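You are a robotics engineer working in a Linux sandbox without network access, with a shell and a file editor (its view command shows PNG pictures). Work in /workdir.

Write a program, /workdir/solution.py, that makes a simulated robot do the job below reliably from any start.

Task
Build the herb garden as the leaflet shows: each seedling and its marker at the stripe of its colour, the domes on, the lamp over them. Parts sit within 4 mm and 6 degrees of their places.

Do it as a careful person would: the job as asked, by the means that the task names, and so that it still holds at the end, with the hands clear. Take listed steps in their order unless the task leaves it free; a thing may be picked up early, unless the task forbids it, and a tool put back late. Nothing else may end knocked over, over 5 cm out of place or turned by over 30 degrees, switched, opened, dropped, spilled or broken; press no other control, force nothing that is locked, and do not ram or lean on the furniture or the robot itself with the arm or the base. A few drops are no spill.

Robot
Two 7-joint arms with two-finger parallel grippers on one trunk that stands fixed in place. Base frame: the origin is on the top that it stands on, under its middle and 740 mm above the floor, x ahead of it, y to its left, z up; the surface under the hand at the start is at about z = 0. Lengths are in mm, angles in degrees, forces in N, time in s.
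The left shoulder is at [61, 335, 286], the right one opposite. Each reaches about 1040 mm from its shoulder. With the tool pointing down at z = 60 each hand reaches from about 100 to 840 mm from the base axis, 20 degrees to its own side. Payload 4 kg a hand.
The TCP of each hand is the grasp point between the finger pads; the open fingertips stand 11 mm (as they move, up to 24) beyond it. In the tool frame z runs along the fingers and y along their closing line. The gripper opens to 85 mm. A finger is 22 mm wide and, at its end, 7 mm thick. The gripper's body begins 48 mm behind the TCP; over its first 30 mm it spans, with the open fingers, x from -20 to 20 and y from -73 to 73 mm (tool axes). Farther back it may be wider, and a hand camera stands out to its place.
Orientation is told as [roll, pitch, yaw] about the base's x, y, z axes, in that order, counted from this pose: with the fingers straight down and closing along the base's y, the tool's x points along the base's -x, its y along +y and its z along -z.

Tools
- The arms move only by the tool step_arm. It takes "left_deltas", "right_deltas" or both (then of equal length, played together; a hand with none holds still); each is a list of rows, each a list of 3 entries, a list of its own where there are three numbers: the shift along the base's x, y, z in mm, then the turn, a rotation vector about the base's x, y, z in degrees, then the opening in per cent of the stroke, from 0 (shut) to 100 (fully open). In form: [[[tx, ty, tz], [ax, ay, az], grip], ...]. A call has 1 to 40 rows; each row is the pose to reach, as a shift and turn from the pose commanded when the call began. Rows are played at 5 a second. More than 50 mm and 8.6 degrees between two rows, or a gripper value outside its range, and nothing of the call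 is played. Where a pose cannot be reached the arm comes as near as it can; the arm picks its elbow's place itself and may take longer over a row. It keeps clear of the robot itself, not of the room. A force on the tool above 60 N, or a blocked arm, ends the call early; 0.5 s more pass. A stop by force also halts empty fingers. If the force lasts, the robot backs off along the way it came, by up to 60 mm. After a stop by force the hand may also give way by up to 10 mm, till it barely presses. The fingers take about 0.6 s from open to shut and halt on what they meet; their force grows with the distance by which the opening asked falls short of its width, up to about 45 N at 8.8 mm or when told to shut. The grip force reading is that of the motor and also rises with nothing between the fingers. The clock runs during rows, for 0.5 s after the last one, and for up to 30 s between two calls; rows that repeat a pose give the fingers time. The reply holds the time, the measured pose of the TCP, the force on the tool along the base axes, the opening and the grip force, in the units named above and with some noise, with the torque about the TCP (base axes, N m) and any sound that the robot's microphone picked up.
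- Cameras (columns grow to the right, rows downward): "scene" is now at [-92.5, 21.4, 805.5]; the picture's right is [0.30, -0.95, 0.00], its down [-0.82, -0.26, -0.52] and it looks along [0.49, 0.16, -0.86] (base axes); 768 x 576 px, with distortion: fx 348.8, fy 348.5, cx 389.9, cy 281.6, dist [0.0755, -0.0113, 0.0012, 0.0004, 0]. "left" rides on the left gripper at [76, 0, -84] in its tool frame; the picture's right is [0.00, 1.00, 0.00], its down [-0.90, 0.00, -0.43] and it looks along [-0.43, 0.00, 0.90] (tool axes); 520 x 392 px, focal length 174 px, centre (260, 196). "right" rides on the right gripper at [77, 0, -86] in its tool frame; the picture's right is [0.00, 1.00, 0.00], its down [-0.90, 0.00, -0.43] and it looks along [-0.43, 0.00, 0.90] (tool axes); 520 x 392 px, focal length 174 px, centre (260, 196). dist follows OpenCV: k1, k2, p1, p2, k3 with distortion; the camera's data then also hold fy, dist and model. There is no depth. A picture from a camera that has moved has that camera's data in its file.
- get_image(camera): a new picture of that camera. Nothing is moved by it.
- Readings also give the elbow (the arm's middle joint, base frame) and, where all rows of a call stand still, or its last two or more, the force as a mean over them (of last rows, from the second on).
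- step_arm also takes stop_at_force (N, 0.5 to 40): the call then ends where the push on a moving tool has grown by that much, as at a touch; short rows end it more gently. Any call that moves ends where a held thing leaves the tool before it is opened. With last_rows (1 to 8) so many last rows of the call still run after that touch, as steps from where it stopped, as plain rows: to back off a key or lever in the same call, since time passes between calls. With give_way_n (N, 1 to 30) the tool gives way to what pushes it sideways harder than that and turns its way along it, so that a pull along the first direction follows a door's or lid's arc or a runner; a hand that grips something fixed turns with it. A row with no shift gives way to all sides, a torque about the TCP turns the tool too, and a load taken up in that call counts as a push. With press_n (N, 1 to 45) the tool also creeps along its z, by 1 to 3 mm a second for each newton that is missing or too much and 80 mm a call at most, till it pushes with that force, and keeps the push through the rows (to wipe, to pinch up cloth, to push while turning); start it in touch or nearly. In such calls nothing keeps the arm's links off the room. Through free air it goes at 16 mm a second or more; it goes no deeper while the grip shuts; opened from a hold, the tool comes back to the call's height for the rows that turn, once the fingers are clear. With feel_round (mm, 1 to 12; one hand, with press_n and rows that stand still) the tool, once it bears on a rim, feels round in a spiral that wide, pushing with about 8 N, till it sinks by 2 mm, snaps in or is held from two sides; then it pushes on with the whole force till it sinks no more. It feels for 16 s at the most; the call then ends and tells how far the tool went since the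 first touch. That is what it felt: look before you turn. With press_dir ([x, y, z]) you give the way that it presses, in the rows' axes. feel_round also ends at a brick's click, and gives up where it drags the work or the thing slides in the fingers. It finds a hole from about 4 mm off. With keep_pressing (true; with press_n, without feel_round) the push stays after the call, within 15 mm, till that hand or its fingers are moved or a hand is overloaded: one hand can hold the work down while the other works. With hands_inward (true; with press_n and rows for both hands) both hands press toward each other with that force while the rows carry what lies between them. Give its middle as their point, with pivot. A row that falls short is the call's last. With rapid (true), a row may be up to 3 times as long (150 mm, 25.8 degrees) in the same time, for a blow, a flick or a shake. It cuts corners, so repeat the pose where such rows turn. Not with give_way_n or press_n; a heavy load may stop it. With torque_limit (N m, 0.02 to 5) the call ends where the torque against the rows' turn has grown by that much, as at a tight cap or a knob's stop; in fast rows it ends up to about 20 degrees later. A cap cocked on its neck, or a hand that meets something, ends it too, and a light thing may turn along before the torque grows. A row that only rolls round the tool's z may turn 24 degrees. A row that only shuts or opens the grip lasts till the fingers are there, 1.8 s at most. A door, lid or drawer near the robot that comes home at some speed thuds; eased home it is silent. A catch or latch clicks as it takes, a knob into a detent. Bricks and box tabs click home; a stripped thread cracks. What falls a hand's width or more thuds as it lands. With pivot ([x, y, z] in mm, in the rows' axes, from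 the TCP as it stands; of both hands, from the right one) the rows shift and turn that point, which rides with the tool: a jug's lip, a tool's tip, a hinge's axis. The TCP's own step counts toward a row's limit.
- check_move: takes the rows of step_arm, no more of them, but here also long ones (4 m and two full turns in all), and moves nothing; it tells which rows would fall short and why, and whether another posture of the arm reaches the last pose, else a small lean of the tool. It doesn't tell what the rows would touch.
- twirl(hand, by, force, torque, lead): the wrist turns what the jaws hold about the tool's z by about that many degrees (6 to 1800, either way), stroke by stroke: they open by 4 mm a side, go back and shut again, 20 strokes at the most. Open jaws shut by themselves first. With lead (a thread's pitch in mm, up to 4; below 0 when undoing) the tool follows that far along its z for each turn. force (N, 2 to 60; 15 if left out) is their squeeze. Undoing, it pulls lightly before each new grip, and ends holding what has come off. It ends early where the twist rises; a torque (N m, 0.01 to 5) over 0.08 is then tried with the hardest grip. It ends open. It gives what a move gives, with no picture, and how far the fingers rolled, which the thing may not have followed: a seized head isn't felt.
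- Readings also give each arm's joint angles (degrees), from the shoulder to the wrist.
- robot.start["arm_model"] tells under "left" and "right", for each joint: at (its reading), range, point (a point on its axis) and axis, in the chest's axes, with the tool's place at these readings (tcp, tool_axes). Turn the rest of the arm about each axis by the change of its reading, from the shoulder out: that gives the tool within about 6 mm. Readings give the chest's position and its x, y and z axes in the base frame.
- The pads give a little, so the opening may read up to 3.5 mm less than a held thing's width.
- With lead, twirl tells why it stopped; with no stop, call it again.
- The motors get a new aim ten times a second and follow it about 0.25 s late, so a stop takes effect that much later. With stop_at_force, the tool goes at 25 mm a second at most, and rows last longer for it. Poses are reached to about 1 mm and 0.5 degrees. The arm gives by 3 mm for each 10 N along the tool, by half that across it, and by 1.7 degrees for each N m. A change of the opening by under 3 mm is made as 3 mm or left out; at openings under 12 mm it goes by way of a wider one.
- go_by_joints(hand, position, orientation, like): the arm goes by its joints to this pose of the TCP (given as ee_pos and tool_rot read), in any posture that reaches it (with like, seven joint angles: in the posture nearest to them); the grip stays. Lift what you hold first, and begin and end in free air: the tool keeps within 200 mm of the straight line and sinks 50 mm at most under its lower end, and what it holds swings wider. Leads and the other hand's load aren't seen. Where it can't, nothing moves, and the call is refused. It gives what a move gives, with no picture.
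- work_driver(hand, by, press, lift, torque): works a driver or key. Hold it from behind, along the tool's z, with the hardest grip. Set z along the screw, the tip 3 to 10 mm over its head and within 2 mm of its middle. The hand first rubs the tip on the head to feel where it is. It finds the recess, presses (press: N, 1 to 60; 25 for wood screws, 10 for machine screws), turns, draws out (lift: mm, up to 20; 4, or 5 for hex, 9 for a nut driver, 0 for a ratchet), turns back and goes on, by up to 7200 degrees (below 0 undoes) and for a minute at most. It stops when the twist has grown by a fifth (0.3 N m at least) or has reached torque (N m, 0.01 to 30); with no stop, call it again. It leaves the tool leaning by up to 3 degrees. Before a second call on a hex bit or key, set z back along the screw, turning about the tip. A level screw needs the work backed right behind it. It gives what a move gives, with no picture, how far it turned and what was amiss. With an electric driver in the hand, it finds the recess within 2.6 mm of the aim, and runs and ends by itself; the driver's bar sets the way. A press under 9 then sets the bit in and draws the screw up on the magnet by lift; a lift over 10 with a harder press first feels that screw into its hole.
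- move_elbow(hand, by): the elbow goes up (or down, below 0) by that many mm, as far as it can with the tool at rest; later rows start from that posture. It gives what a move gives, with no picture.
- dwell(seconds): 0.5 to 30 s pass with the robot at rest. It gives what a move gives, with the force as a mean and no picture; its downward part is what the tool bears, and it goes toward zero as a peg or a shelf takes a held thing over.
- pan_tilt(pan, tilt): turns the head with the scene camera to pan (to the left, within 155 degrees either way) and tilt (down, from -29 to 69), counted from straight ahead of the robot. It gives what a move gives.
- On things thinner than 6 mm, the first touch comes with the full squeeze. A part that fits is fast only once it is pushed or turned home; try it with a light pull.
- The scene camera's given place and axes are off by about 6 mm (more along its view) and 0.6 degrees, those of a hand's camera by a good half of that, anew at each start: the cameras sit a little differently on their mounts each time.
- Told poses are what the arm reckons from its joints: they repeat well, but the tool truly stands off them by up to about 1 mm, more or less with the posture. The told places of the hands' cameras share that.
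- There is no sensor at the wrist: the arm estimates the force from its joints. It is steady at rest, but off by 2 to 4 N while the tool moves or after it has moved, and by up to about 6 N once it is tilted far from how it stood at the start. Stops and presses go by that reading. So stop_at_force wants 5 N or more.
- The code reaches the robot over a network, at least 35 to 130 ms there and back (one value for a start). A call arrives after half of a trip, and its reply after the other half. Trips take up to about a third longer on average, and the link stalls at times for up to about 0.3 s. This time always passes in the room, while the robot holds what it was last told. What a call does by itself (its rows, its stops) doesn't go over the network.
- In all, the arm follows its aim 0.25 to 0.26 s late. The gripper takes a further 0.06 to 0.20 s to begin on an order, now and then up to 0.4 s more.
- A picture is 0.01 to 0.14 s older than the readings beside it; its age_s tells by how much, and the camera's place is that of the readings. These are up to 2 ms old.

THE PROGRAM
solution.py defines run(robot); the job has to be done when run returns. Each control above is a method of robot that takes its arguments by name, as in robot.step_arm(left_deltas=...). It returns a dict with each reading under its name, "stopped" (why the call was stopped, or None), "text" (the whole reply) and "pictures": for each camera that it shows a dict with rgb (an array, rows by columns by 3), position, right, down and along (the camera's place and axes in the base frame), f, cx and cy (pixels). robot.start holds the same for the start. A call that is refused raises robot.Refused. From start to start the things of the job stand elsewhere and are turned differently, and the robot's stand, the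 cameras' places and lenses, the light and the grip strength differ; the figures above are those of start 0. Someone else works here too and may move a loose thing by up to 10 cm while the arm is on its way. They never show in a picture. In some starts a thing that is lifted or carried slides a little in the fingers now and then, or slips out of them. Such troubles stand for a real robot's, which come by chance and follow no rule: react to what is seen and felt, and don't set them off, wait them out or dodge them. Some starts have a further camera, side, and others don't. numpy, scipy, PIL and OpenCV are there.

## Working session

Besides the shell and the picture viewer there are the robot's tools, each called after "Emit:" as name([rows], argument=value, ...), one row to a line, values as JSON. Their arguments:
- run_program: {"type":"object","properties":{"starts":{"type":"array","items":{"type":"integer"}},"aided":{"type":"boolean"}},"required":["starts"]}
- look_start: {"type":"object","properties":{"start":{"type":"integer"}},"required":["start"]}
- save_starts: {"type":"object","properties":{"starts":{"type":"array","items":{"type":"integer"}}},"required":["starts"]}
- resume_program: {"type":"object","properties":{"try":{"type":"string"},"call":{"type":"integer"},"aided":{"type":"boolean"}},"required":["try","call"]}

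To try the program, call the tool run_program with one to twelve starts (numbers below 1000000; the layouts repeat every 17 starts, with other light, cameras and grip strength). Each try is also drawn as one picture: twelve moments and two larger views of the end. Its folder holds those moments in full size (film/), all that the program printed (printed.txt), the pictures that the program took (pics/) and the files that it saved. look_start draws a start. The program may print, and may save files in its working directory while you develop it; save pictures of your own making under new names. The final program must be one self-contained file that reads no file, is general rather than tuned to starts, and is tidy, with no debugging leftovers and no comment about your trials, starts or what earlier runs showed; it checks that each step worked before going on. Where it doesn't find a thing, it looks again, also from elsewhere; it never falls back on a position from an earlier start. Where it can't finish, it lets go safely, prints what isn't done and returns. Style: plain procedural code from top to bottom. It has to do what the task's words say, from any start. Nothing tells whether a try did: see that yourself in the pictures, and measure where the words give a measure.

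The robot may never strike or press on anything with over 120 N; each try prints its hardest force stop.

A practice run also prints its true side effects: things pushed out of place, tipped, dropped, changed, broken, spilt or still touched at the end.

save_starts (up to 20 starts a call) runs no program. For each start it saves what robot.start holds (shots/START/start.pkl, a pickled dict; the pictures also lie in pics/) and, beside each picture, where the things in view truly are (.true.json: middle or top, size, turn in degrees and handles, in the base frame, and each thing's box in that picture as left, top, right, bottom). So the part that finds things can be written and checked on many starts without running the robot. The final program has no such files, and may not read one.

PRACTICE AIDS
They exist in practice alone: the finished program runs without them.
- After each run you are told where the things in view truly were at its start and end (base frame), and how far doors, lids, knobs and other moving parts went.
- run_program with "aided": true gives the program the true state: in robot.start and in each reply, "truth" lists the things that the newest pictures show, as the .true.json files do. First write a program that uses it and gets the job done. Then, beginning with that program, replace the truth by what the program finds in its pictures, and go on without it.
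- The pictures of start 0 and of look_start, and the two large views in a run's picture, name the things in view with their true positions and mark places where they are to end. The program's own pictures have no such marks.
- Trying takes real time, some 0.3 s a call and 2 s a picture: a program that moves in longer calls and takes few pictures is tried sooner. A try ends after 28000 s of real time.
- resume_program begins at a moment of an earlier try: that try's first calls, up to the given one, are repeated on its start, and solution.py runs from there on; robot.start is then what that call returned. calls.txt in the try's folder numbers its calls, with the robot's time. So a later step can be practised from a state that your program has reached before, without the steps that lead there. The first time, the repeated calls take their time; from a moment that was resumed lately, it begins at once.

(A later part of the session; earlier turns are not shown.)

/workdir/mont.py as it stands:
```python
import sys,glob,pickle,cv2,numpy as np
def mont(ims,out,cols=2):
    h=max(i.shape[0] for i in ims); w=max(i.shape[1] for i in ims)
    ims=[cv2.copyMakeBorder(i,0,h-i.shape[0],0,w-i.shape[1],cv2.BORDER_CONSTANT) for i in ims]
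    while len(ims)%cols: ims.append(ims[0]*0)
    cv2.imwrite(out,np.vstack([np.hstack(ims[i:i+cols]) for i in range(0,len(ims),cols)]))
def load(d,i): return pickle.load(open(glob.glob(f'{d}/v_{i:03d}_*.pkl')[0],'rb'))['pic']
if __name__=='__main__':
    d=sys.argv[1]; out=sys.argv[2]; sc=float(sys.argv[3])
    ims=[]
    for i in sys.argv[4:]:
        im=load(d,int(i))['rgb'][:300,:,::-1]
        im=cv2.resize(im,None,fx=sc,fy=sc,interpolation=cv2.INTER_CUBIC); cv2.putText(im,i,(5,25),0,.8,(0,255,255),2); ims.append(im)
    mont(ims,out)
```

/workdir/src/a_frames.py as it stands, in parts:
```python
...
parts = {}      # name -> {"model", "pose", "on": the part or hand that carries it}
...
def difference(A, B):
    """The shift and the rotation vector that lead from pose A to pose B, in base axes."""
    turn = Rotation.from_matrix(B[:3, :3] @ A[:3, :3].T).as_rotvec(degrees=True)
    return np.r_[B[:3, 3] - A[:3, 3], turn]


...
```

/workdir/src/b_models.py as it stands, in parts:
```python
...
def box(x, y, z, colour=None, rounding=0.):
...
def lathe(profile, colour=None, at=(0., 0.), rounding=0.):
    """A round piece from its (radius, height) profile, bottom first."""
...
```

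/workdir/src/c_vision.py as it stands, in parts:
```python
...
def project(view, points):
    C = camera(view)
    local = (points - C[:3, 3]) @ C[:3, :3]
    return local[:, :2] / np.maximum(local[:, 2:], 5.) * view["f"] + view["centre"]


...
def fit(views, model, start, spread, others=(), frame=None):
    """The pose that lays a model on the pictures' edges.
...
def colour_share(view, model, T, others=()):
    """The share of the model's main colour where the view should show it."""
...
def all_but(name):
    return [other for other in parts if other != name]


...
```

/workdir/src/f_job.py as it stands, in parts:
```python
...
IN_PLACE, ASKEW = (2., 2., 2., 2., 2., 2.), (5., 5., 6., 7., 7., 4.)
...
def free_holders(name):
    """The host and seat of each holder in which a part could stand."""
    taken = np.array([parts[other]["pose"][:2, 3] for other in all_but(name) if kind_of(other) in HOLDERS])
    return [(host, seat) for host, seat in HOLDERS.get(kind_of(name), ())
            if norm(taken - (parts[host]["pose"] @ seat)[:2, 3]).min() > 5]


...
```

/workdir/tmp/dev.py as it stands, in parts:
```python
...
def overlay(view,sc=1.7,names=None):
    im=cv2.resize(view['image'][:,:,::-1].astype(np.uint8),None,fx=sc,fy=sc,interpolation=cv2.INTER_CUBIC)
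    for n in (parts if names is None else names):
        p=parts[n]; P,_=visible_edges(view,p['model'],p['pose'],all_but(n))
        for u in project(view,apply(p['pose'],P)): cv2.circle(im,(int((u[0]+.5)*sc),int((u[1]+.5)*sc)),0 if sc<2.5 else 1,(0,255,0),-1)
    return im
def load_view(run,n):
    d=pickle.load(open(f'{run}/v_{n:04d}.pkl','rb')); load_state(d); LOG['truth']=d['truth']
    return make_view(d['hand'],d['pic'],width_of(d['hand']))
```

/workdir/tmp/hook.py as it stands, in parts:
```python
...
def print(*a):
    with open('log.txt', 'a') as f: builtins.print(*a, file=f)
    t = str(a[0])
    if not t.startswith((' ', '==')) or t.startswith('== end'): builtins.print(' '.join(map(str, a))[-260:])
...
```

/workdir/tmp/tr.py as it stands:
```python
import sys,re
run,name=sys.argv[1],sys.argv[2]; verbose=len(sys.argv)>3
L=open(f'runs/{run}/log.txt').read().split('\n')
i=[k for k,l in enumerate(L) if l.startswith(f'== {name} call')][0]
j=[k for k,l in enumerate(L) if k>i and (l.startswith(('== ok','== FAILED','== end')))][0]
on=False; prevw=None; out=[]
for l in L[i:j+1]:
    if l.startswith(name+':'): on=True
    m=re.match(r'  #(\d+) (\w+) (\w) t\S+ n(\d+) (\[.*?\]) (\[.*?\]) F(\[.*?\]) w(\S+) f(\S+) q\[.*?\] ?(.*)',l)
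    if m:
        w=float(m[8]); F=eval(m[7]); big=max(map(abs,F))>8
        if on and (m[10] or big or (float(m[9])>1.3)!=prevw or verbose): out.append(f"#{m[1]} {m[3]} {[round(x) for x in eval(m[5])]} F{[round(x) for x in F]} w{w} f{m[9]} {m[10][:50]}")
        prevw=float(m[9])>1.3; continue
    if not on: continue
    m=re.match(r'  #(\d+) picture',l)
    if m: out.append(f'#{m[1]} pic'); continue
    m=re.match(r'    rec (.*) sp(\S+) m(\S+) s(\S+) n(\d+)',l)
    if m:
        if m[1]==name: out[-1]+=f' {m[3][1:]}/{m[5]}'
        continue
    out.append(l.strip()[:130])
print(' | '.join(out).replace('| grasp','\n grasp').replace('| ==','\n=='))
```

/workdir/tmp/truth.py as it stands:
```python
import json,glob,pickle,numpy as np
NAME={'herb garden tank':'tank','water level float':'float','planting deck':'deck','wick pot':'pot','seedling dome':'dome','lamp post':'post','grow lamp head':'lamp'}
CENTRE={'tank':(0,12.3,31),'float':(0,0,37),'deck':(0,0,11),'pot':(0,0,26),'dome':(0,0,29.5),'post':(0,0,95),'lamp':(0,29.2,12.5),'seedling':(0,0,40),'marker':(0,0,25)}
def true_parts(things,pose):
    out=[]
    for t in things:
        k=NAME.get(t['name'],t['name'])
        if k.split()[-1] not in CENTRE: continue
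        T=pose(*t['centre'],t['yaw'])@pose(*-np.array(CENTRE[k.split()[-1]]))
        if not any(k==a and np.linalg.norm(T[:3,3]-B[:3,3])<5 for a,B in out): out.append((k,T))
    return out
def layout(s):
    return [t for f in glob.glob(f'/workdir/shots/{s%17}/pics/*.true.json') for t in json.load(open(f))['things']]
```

```bash
cd /workdir && python3 tmp/tr.py 026_start137 "basil marker"; echo; python3 tmp/tr.py 026_start137 "thyme marker"; echo; python3 tmp/tr.py 026_start140 "post"; cat tmp/show.py tmp/dev.py
```

```text
basil marker: it has slipped out of the fingers | #288 l [352, 210, 238] F[0, 0, 1] w0.0 f35.0  | #289 l [342, 190, 227] F[-2, 0, 0] w84.8 f0.0  | #290 pic .63/50 .00/0 .00/0 .00/12 | #293 pic | pin basil marker m0.52 [345.0, 216.0, -0.0] tilt 0 flat | #295 pic .54/31 .40/54 .40/38 .40/38 | #298 pic | pin basil marker m0.63 [353.0, 213.0, 21.0] tilt 15 free 
== found basil marker #298 lost False on None at [346.0, 216.0, 46.0] tilt 15 true [([346.0, 216.0, 48.0], 22, -117.0)] 
 grasp basil marker c16 right [71, 615, 73, -8, -1, -15] at [0, 0, 53] w4+16 0.0s | #309 pic .71/49 .72/50 .74/49 .72/50 | #312 pic .74/59 .72/59 | #314 r [339, 220, 73] F[-1, 0, 0] w4.0 f39.9  | #317 pic | held basil marker [0.77, 0.77, 0.78] d[-0.1, 0.1, -0.1, 0.0, -0.0, 0.0] | aside from [231.  35. 177.] | #319 pic | held basil marker [0.92, 0.92, 0.92] d[0.1, 0.2, 0.0, -0.0, 0.0, 0.0] | aside seen True | #323 pic | held basil marker [0.77, 0.77, 0.78] d[-0.1, 0.2, -0.0, -0.0, -0.0, 0.0] | #325 r [231, 36, 87] F[-1, 0, 0] w4.0 f39.9 stopped in row 14 (right hand): the force on the t | depth 0 [ 0.1 -0.5 -2.6 -0.2 -0.   0.2] True | #326 r [231, 36, 87] F[-2, 1, 0] w14.0 f0.1  | #328 pic .89/56 
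== ok basil marker tries 2

thyme marker: it has slipped out of the fingers | #343 l [288, 22, 239] F[0, 0, 0] w0.0 f34.8  | #344 l [285, 4, 228] F[0, -2, 1] w85.1 f0.1  | #345 pic .40/16 .36/42 .40/42 .40/40 .40/43 | #348 pic | pin thyme marker m0.78 [312.0, 55.0, 57.0] tilt 2 free 
== found thyme marker #348 lost False on None at [312.0, 56.0, 83.0] tilt 2 true [([313.0, 56.0, 83.0], 0, -109.0)] 
 grasp thyme marker c3 left [-34, 344, 113, 105, 16, 1] at [-3, 0, 55] w4+16 0.0s | #350 pic .83/63 .85/63 .86/63 .83/63 | #353 pic .89/61 .91/61 | #355 l [313, 58, 113] F[1, -1, 2] w4.0 f39.9  | #359 pic | held thyme marker [0.99, 0.96, 0.96] d[1.3, -0.2, 0.2, 0.1, 0.6, -0.0] | #362 pic | held thyme marker [0.81, 0.91, 0.9] d[1.2, -0.2, 0.1, 0.0, 0.5, -0.0] | #364 l [210, -41, 91] F[-1, 0, 2] w4.0 f39.7 stopped in row 14 (left hand): the force on the to | depth 0 [-0.1 -0.  -0.8  0.  -0.1  0. ] True | #365 l [210, -41, 91] F[-1, -1, 1] w14.0 f0.0  | #367 pic .89/60 
== ok thyme marker tries 2

post: it has slipped out of the fingers | #449 pic .00/10 .15/41 | #452 pic | pin post m0.77 [560.0, 63.0, 6.0] tilt 80 free 
== found post #452 lost False on None at [499.0, -8.0, 24.0] tilt 80 true [([497.0, -6.0, 26.0], 79, -168.0)] | post: no hand can take it to its place | #455 pic .16/47 .00/13 | #461 pic | pin post m0.92 [437.0, -78.0, 42.0] tilt 101 free 
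== found post #461 lost False on None at [498.0, -7.0, 25.0] tilt 101 true [([497.0, -6.0, 26.0], 79, -168.0)] 
 grasp post PINCH left [-31, 604, 50, -99, -15, -8] at [0, 24, 83] w14+16 6.5s | #466 pic .00/68 .00/68 | #469 pic .97/50 | #471 l [495, -14, 50] F[1, -1, 1] w14.0 f43.7  | #473 pic | held post [0.93, 0.96, 0.96] d[0.0, 0.5, -0.1, -0.0, 0.1, 0.1] 
 grasp post MEET c14 at [420, 0, 320] leans 42 45 own 0 q [-40, 86, -55] [9, 24, -1] w14+16 0.8s | #477 pic | held post [0.99, 0.99, 0.99] d[-0.1, 0.1, -0.1, -0.0, 0.1, 0.1] | #478 r [376, -350, 424] F[0, 1, 2] w30.2 f0.1  | #481 pic .99/48 | #483 pic .84/57 | #485 r [368, -50, 360] F[-1, 2, 1] w14.0 f43.7  | #486 l [421, 0, 320] F[0, -1, 0] w23.8 f0.1  | #491 r [359, -5, 360] F[1, 1, -1] w14.0 f44.0  | #493 pic | held post [0.89, 0.89, 0.91] d[0.5, 0.3, -0.0, -0.0, 0.3, 0.0] | #496 pic | held post [0.93, 0.9, 0.9] d[0.7, -0.0, -0.2, 0.1, 0.4, 0.0] | #498 r [389, -22, 184] F[0, 2, 0] w14.0 f44.3 stopped in row 20 (right hand): the force on the t | depth 0 [ 0.4 -0.4 -1.6 -0.1  0.1  0.1] True | #499 r [388, -22, 185] F[0, 2, -2] w23.8 f0.0  | #501 pic .85/41 
== ok post tries 3
exec(open('/workdir/tmp/dev.py').read())
# show.py run scale x0 y0 x1 y1 n n n ...  (n with suffix r = raw)
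run=sys.argv[1]; sc=float(sys.argv[2]); x0,y0,x1,y1=[int(int(a)*sc) for a in sys.argv[3:7]]
ims=[]
for a in sys.argv[7:]:
    v=load_view(run,int(a.rstrip('r'))); im=overlay(v,sc,[] if a.endswith('r') else None)[y0:y1,x0:x1].copy()
    cv2.putText(im,a,(5,20),0,.7,(0,255,255),2); ims.append(im)
mont(ims,'tmp/a.png',max(1,min(len(ims),1700//(x1-x0))))
import sys,glob,pickle,time; sys.path[:0]=['/workdir','/workdir/tmp']
exec(''.join(open(f).read() for f in sorted(glob.glob('/workdir/src/*.py'))))
exec(open('/workdir/tmp/hook.py').read()); RESUME=None; del print
from truth import *
from mont import mont
def overlay(view,sc=1.7,names=None):
    im=cv2.resize(view['image'][:,:,::-1].astype(np.uint8),None,fx=sc,fy=sc,interpolation=cv2.INTER_CUBIC)
    for n in (parts if names is None else names):
        p=parts[n]; P,_=visible_edges(view,p['model'],p['pose'],all_but(n))
        for u in project(view,apply(p['pose'],P)): cv2.circle(im,(int((u[0]+.5)*sc),int((u[1]+.5)*sc)),0 if sc<2.5 else 1,(0,255,0),-1)
    return im
def load_view(run,n):
    d=pickle.load(open(f'{run}/v_{n:04d}.pkl','rb')); load_state(d); LOG['truth']=d['truth']
    return make_view(d['hand'],d['pic'],width_of(d['hand']))
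```

```bash
cd /workdir && python3 tmp/show.py runs/026_start140 4 190 60 330 200 322 322r 324 324r 329 329r && cp tmp/a.png tmp/b.png && python3 tmp/show.py runs/026_start142 3 170 130 350 300 278 278r 303 421 438 438r 441 441r 455
```

```text
(no output)
```

View /workdir/tmp/b.png

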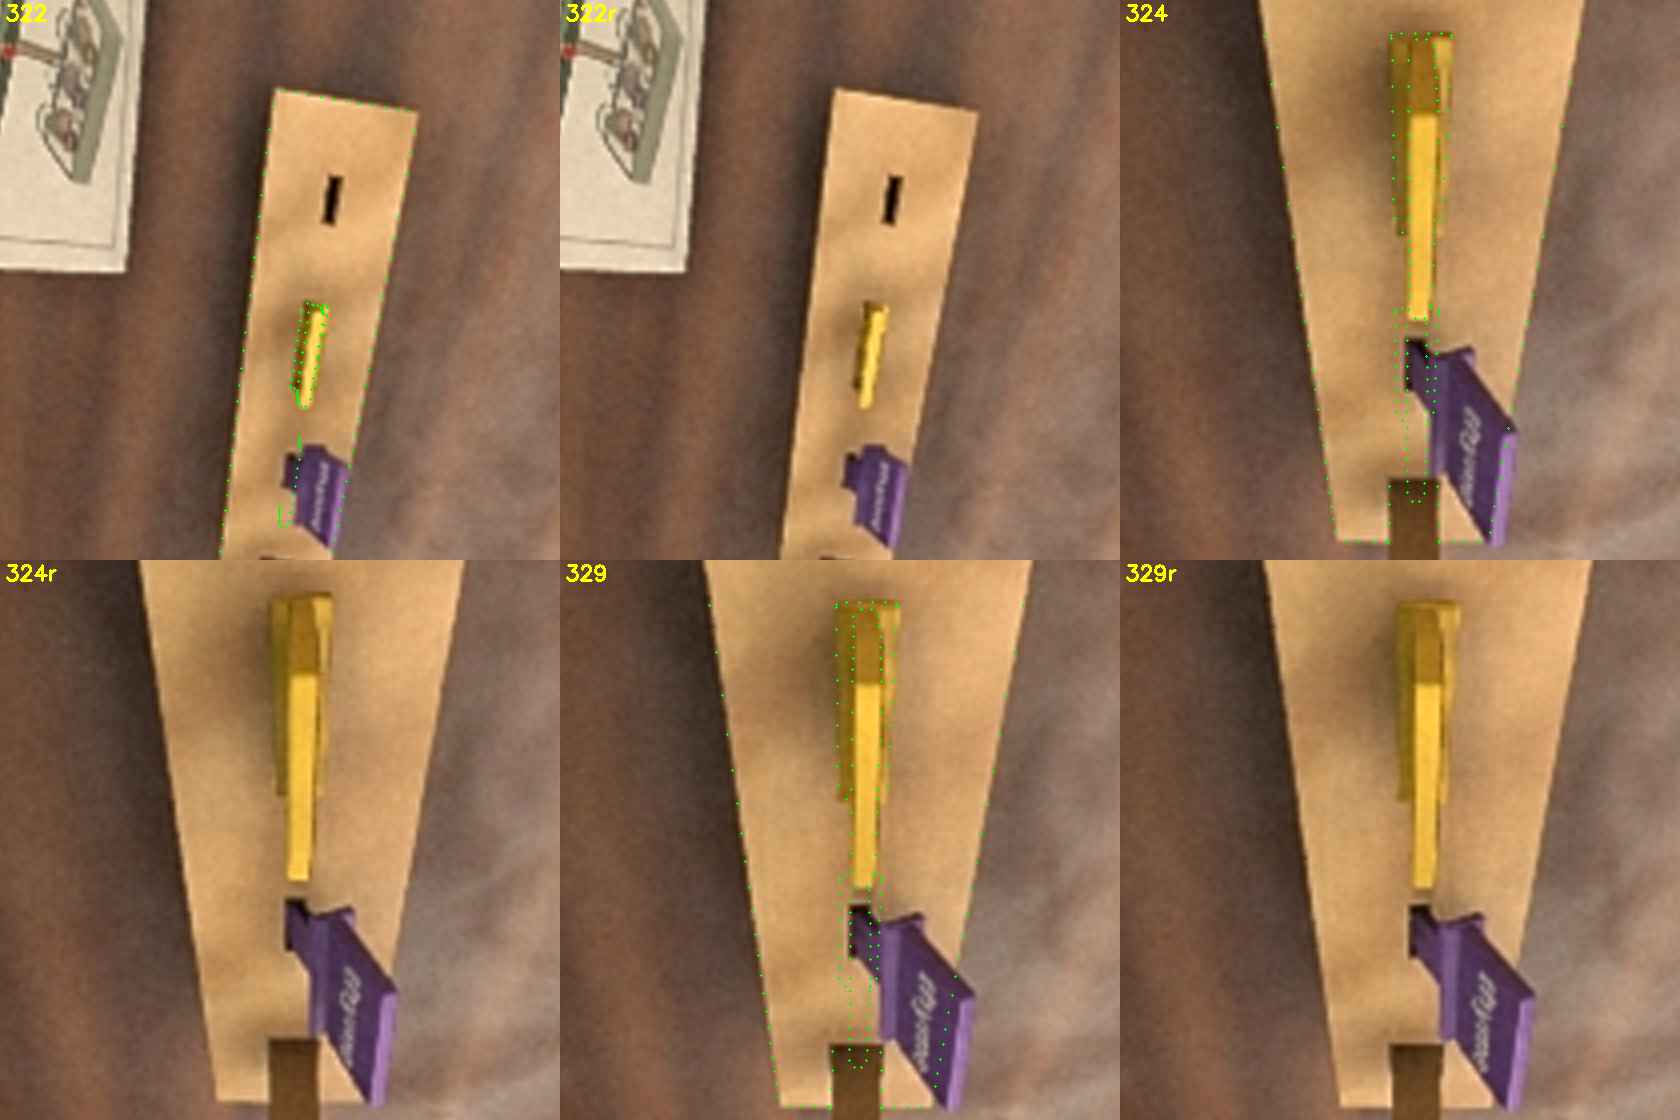

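View /workdir/tmp/a.png

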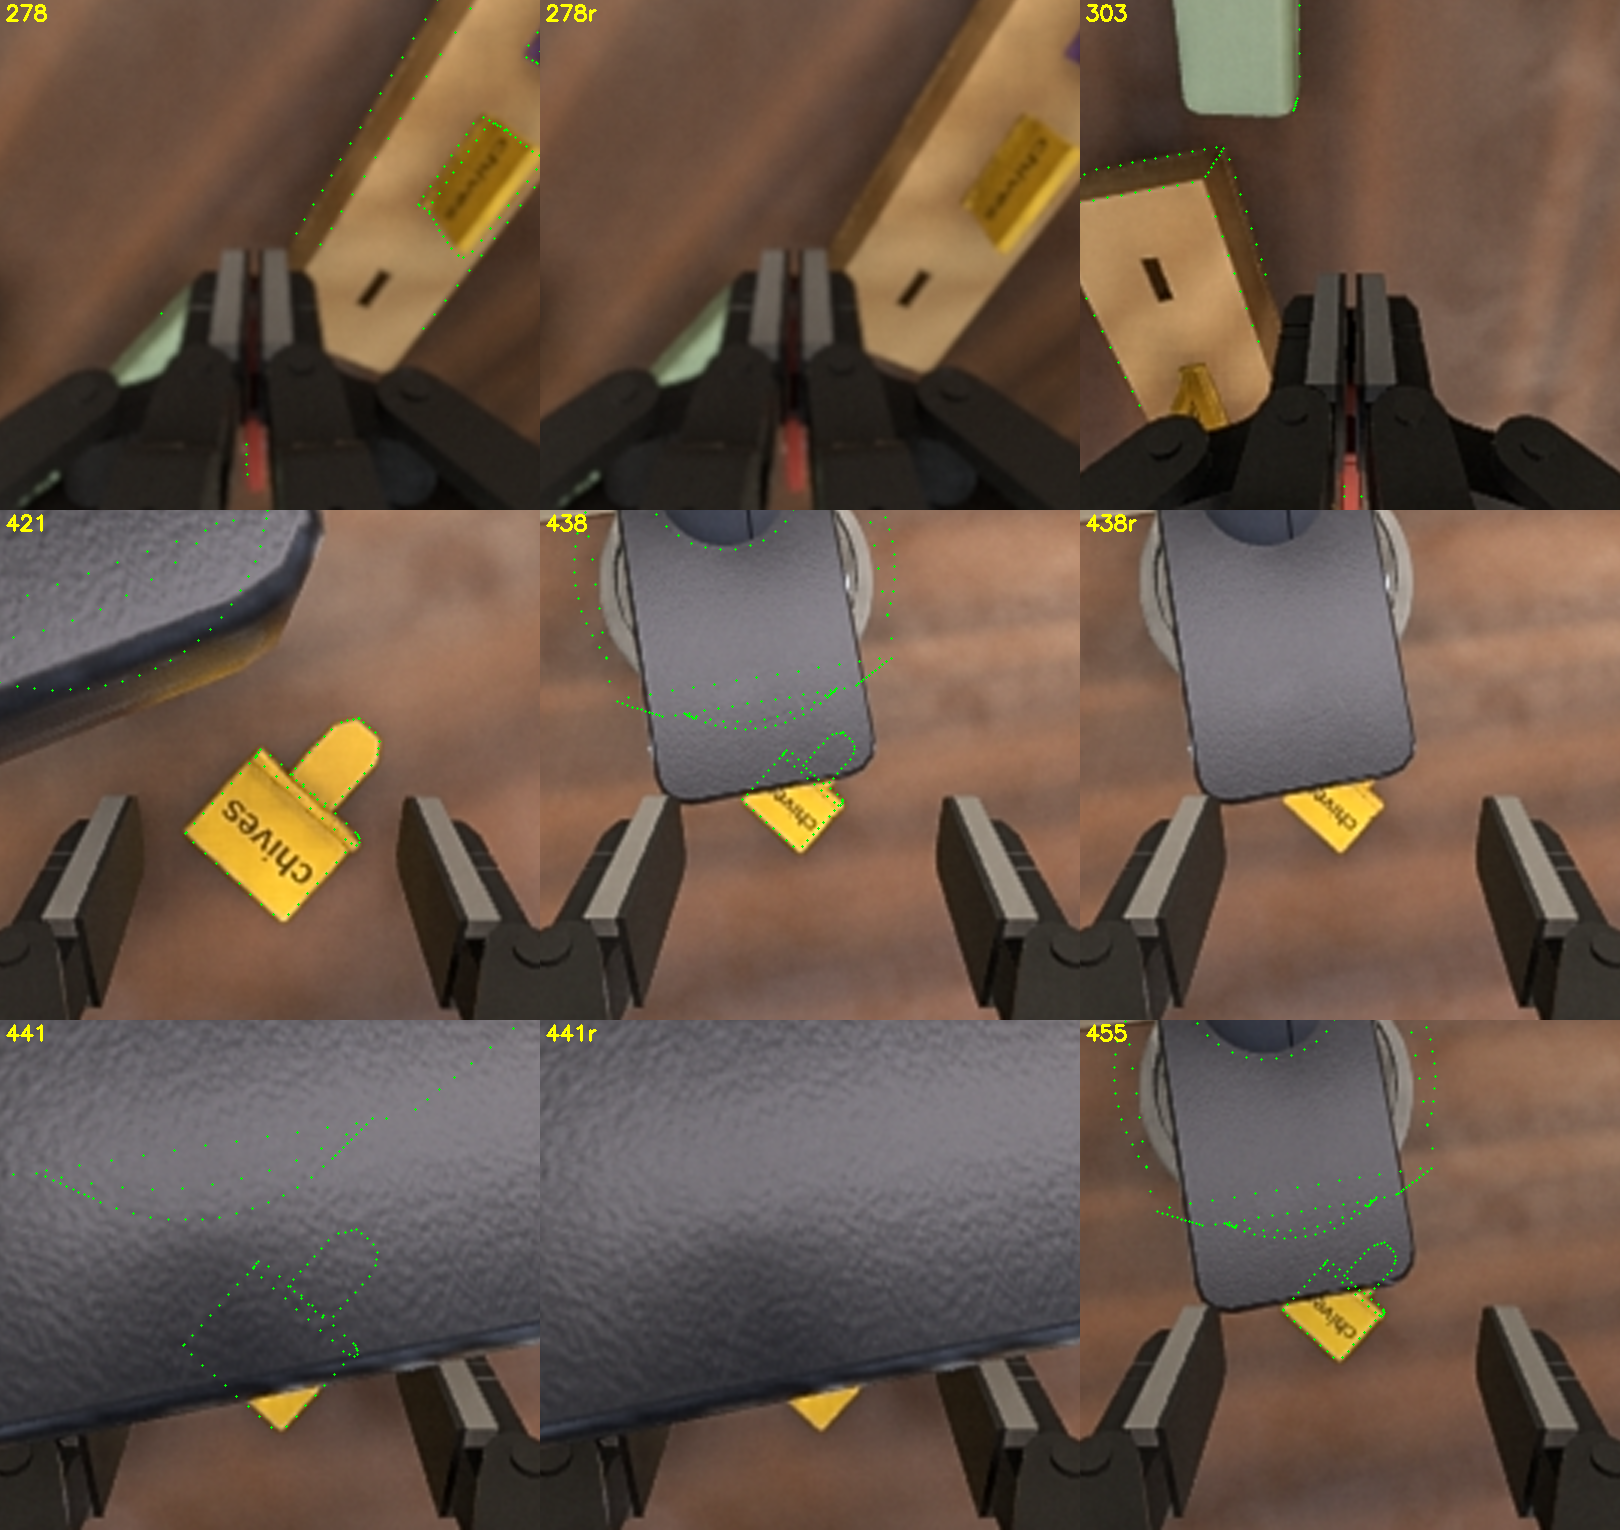

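```bash
cd /workdir && cat > tmp/t24.py <<'EOF'
exec(open('/workdir/tmp/dev.py').read())
ims=[]
for n in (407,411,418,421,431,433,438,446,449):
    v=load_view('runs/026_start142',n)
    parts['robot']['model']=[lathe([(54,0),(54,58)]), box((-55,float(sys.argv[1])),(-float(sys.argv[2]),float(sys.argv[2])),(float(sys.argv[3]),float(sys.argv[4])))]
    u=project(v,np.array([[50,0,80.]]))[0]
    im=overlay(v,3,['robot']); im=cv2.copyMakeBorder(im,400,400,400,400,0)
    x,y=np.clip((u*3+400).astype(int),280,[im.shape[1]-280,im.shape[0]-280])
    c=im[y-230:y+230,x-280:x+280].copy(); cv2.putText(c,str(n),(5,20),0,.7,(0,255,255),2); ims.append(c)
mont(ims,'tmp/a.png',3)
EOF
python3 tmp/t24.py 72 26 62 82
```

```text
(no output)
```

View /workdir/tmp/a.png

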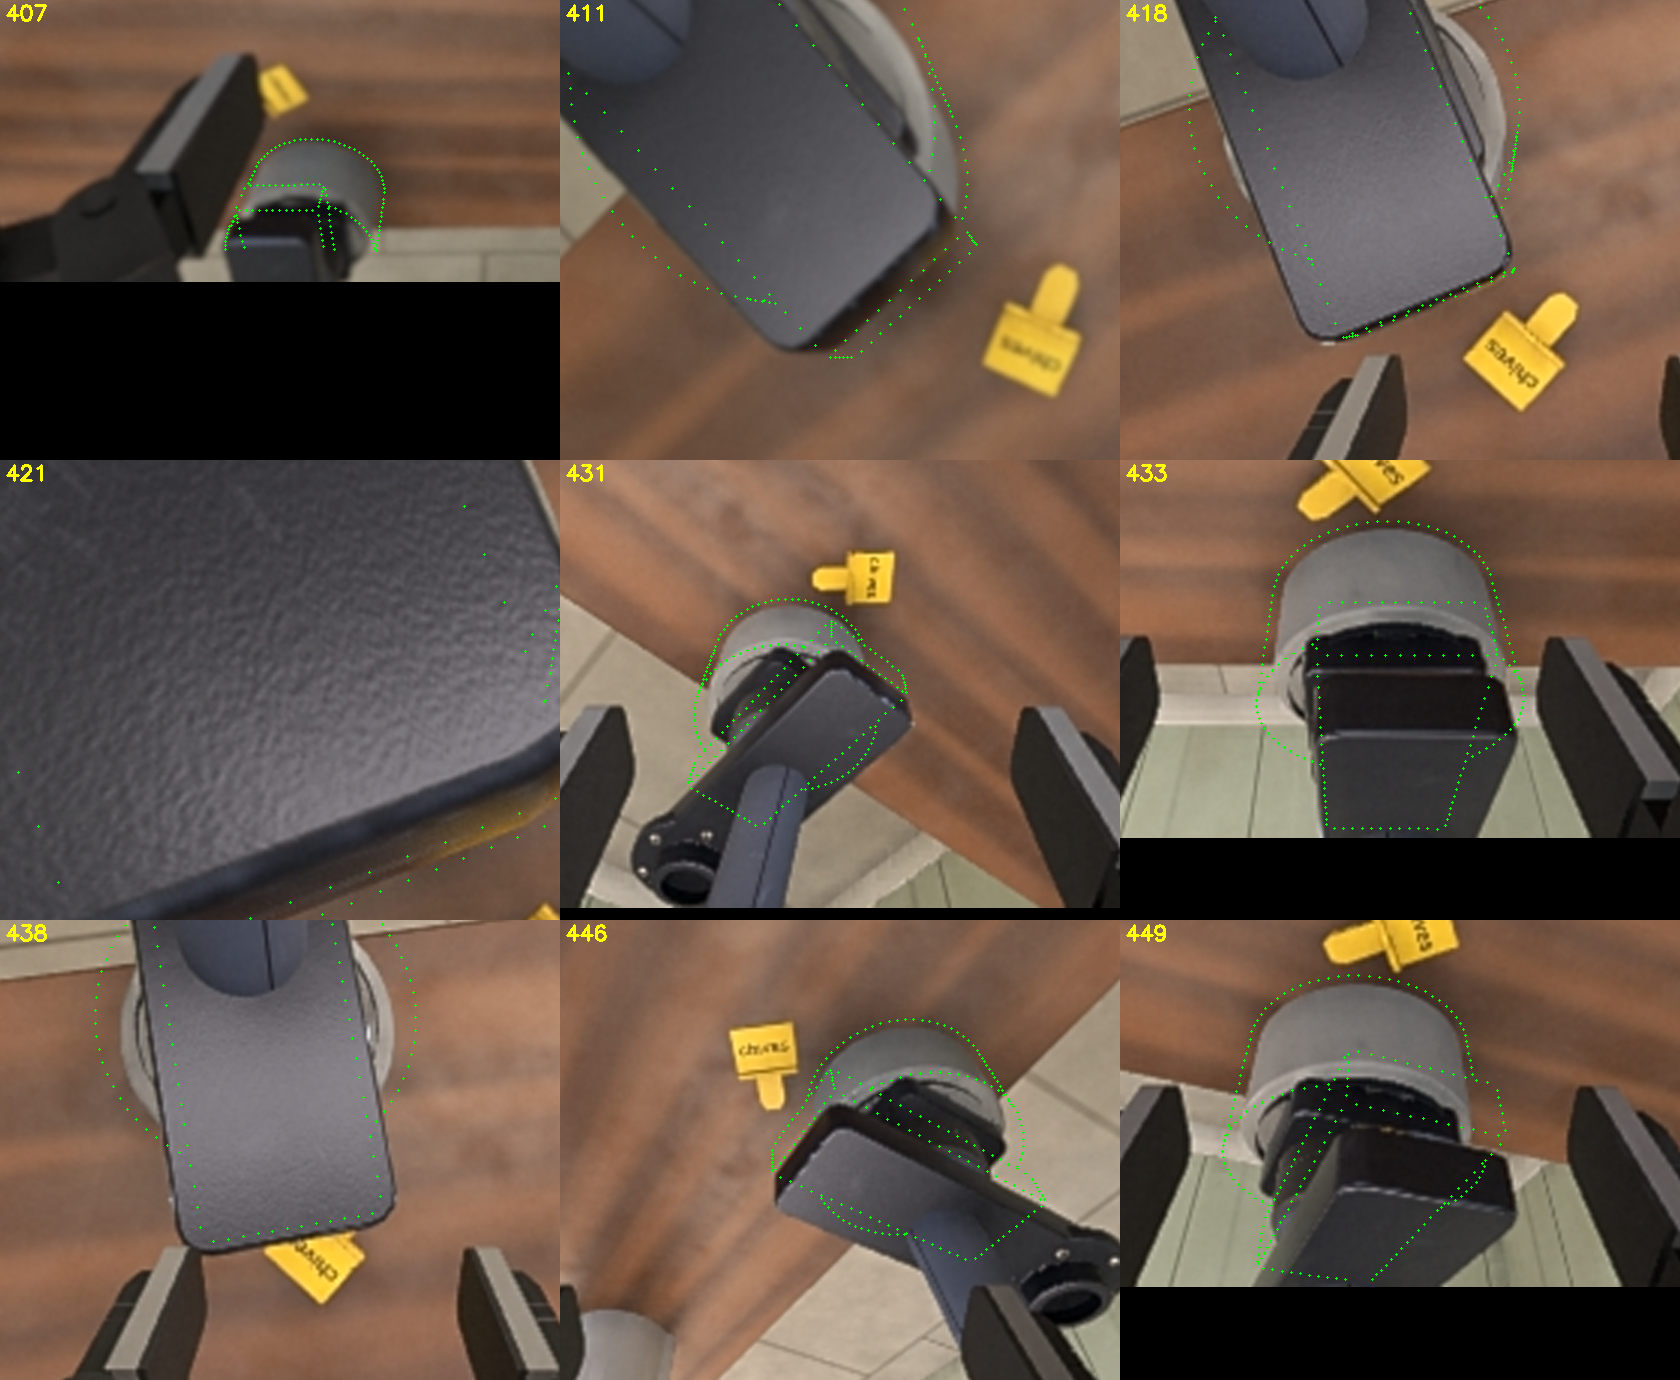

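```bash
cd /workdir && grep -A22 "== deck call" runs/026_start142/log.txt | cut -c1-220; python3 - <<'EOF'
exec(open('/workdir/tmp/dev.py').read())
# colour share of parts in seats
import re
for run,ns in (('runs/026_start140',[(322,'thyme marker')]),('runs/026_start137',[(290,'basil marker')])):
    for n,name in ns:
        v=load_view(run,n)
        for host,seat in free_holders(name):
            parts[name].update(on=host,pose=parts[host]['pose']@seat)
            f=fit([v],parts[name]['model'],parts[name]['pose'],IN_PLACE,all_but(name))
            print(run,n,host,round(f['support'],2),round(f['count']),round(colour_share(v,parts[name]['model'],f['pose'],all_but(name)),2),difference(parts[name]['pose'],f['pose']).round(1))
        for m in ('chives marker',):
            f=fit([v],parts[m]['model'],parts[m]['pose'],IN_PLACE,all_but(m)); print(m,round(f['support'],2),round(f['count']),round(colour_share(v,parts[m]['model'],f['pose'],all_but(m)),2),difference(parts[m]['pose'],f['pose']).round(1))
EOF
```

```text
== deck call 88 t 192 wall 293
    grasp deck c9 right [65, 403, 34, -79, 15, 0] at [40, -31, 34] w6+16 1.0s
  #89 step r t196 n8 [309.8, -125.9, 147.6] [-0.1, -8.5, -168.6] F[-0.2, -0.3, 0.9] w22.0 f0.1 q[38, 20, 2, 116, -6, 52, -20] 
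  #90 step r t198 n8 [155.2, 54.6, 124.4] [0.2, -15.1, 165.5] F[0.0, 0.0, -0.9] w22.0 f0.1 q[64, 28, 0, 111, -21, 47, -64] 
  #91 picture right
    rec deck sp0.8 m0.90 s0.90 n469 d[-0.8, 0.4, -0.3, -0.0, 0.0, 0.0]
    rec deck sp0.8 m0.90 s0.90 n469 d[-0.0, 0.0, -0.3, -0.0, 0.0, -0.0]
  #92 step r t199 n1 [154.1, 54.8, 124.3] [0.2, -15.1, 165.1] F[0.4, 0.2, -1.6] w22.0 f0.1 q[65, 28, 0, 111, -21, 46, -64] 
  #93 step r t203 n18 [155.0, 55.0, 47.7] [-0.1, -15.1, 165.1] F[0.9, -1.3, 2.2] w21.5 f0.0 q[62, 37, -3, 114, -24, 34, -59] stopped in row 18 (right hand): the force on the tool changed by as much as was asked; the comm
deck: the fingers met something on the way down
  #94 step r t206 n6 [153.8, 56.0, 107.3] [0.0, -15.1, 165.1] F[-0.6, -0.4, 0.0] w22.0 f0.0 q[64, 30, -1, 112, -22, 43, -63] 
    grasp deck c9 right [67, 482, 34, -81, 15, 0] at [-40, -31, 34] w6+16 0.9s
  #95 step r t208 n4 [174.0, 133.4, 124.3] [0.2, -15.1, 165.6] F[0.0, -1.8, 0.0] w22.0 f0.1 q[67, 36, 1, 95, -19, 54, -69] 
  #96 picture right
    rec deck sp0.8 m0.32 s0.27 n468 d[-2.6, 1.1, 0.3, 0.0, 0.0, -0.4]
    rec deck sp3.0 m0.36 s0.30 n469 d[-1.6, 5.1, 0.1, 0.0, 0.1, -0.4]
    rec deck sp6.0 m0.87 s0.87 n459 d[-2.2, -1.0, -0.4, 0.0, 0.1, -0.4]
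    rec deck sp3.0 m0.87 s0.87 n459 d[-0.0, 0.0, -0.1, -0.0, 0.0, -0.0]
    rec deck sp6.0 m0.44 s0.36 n460 d[-6.9, 0.5, 0.1, 0.1, 0.1, -0.5]
    rec deck sp3.0 m0.44 s0.35 n460 d[-0.0, -0.0, 0.0, 0.1, 0.1, -0.0]
    rec deck sp6.0 m0.60 s0.60 n409 d[-1.2, -2.3, -0.9, 0.2, 0.0, -0.4]
    rec deck sp3.0 m0.59 s0.59 n409 d[-0.1, -0.1, -0.2, 0.1, 0.0, -0.0]
    rec deck sp0.8 m0.87 s0.87 n459 d[0.0, 0.0, -0.3, 0.0, 0.0, -0.0]
runs/026_start140 322 rack 0.68 43 0.7 [-5.   1.6  0.8 -0.4 -3.5  0.4]
runs/026_start140 322 rack 0.34 34 0.0 [ 0.3  0.1 -0.2 -0.1  0.9 -0.4]
runs/026_start140 322 tank 0.0 0 0.0 [0. 0. 0. 0. 0. 0.]
runs/026_start140 322 tank 0.0 0 0.0 [0. 0. 0. 0. 0. 0.]
chives marker 0.88 46 0.91 [-1.  -0.3  0.2 -0.5  0.7 -0.2]
runs/026_start137 290 rack 0.63 50 0.46 [-0.9  4.2  1.2 -2.9 -2.9  0.4]
runs/026_start137 290 tank 0.0 0 0.0 [0. 0. 0. 0. 0. 0.]
runs/026_start137 290 tank 0.0 0 0.0 [0. 0. 0. 0. 0. 0.]
chives marker 0.91 51 0.9 [-0.  -0.8  0.1  0.2 -0.4  0.3]
```

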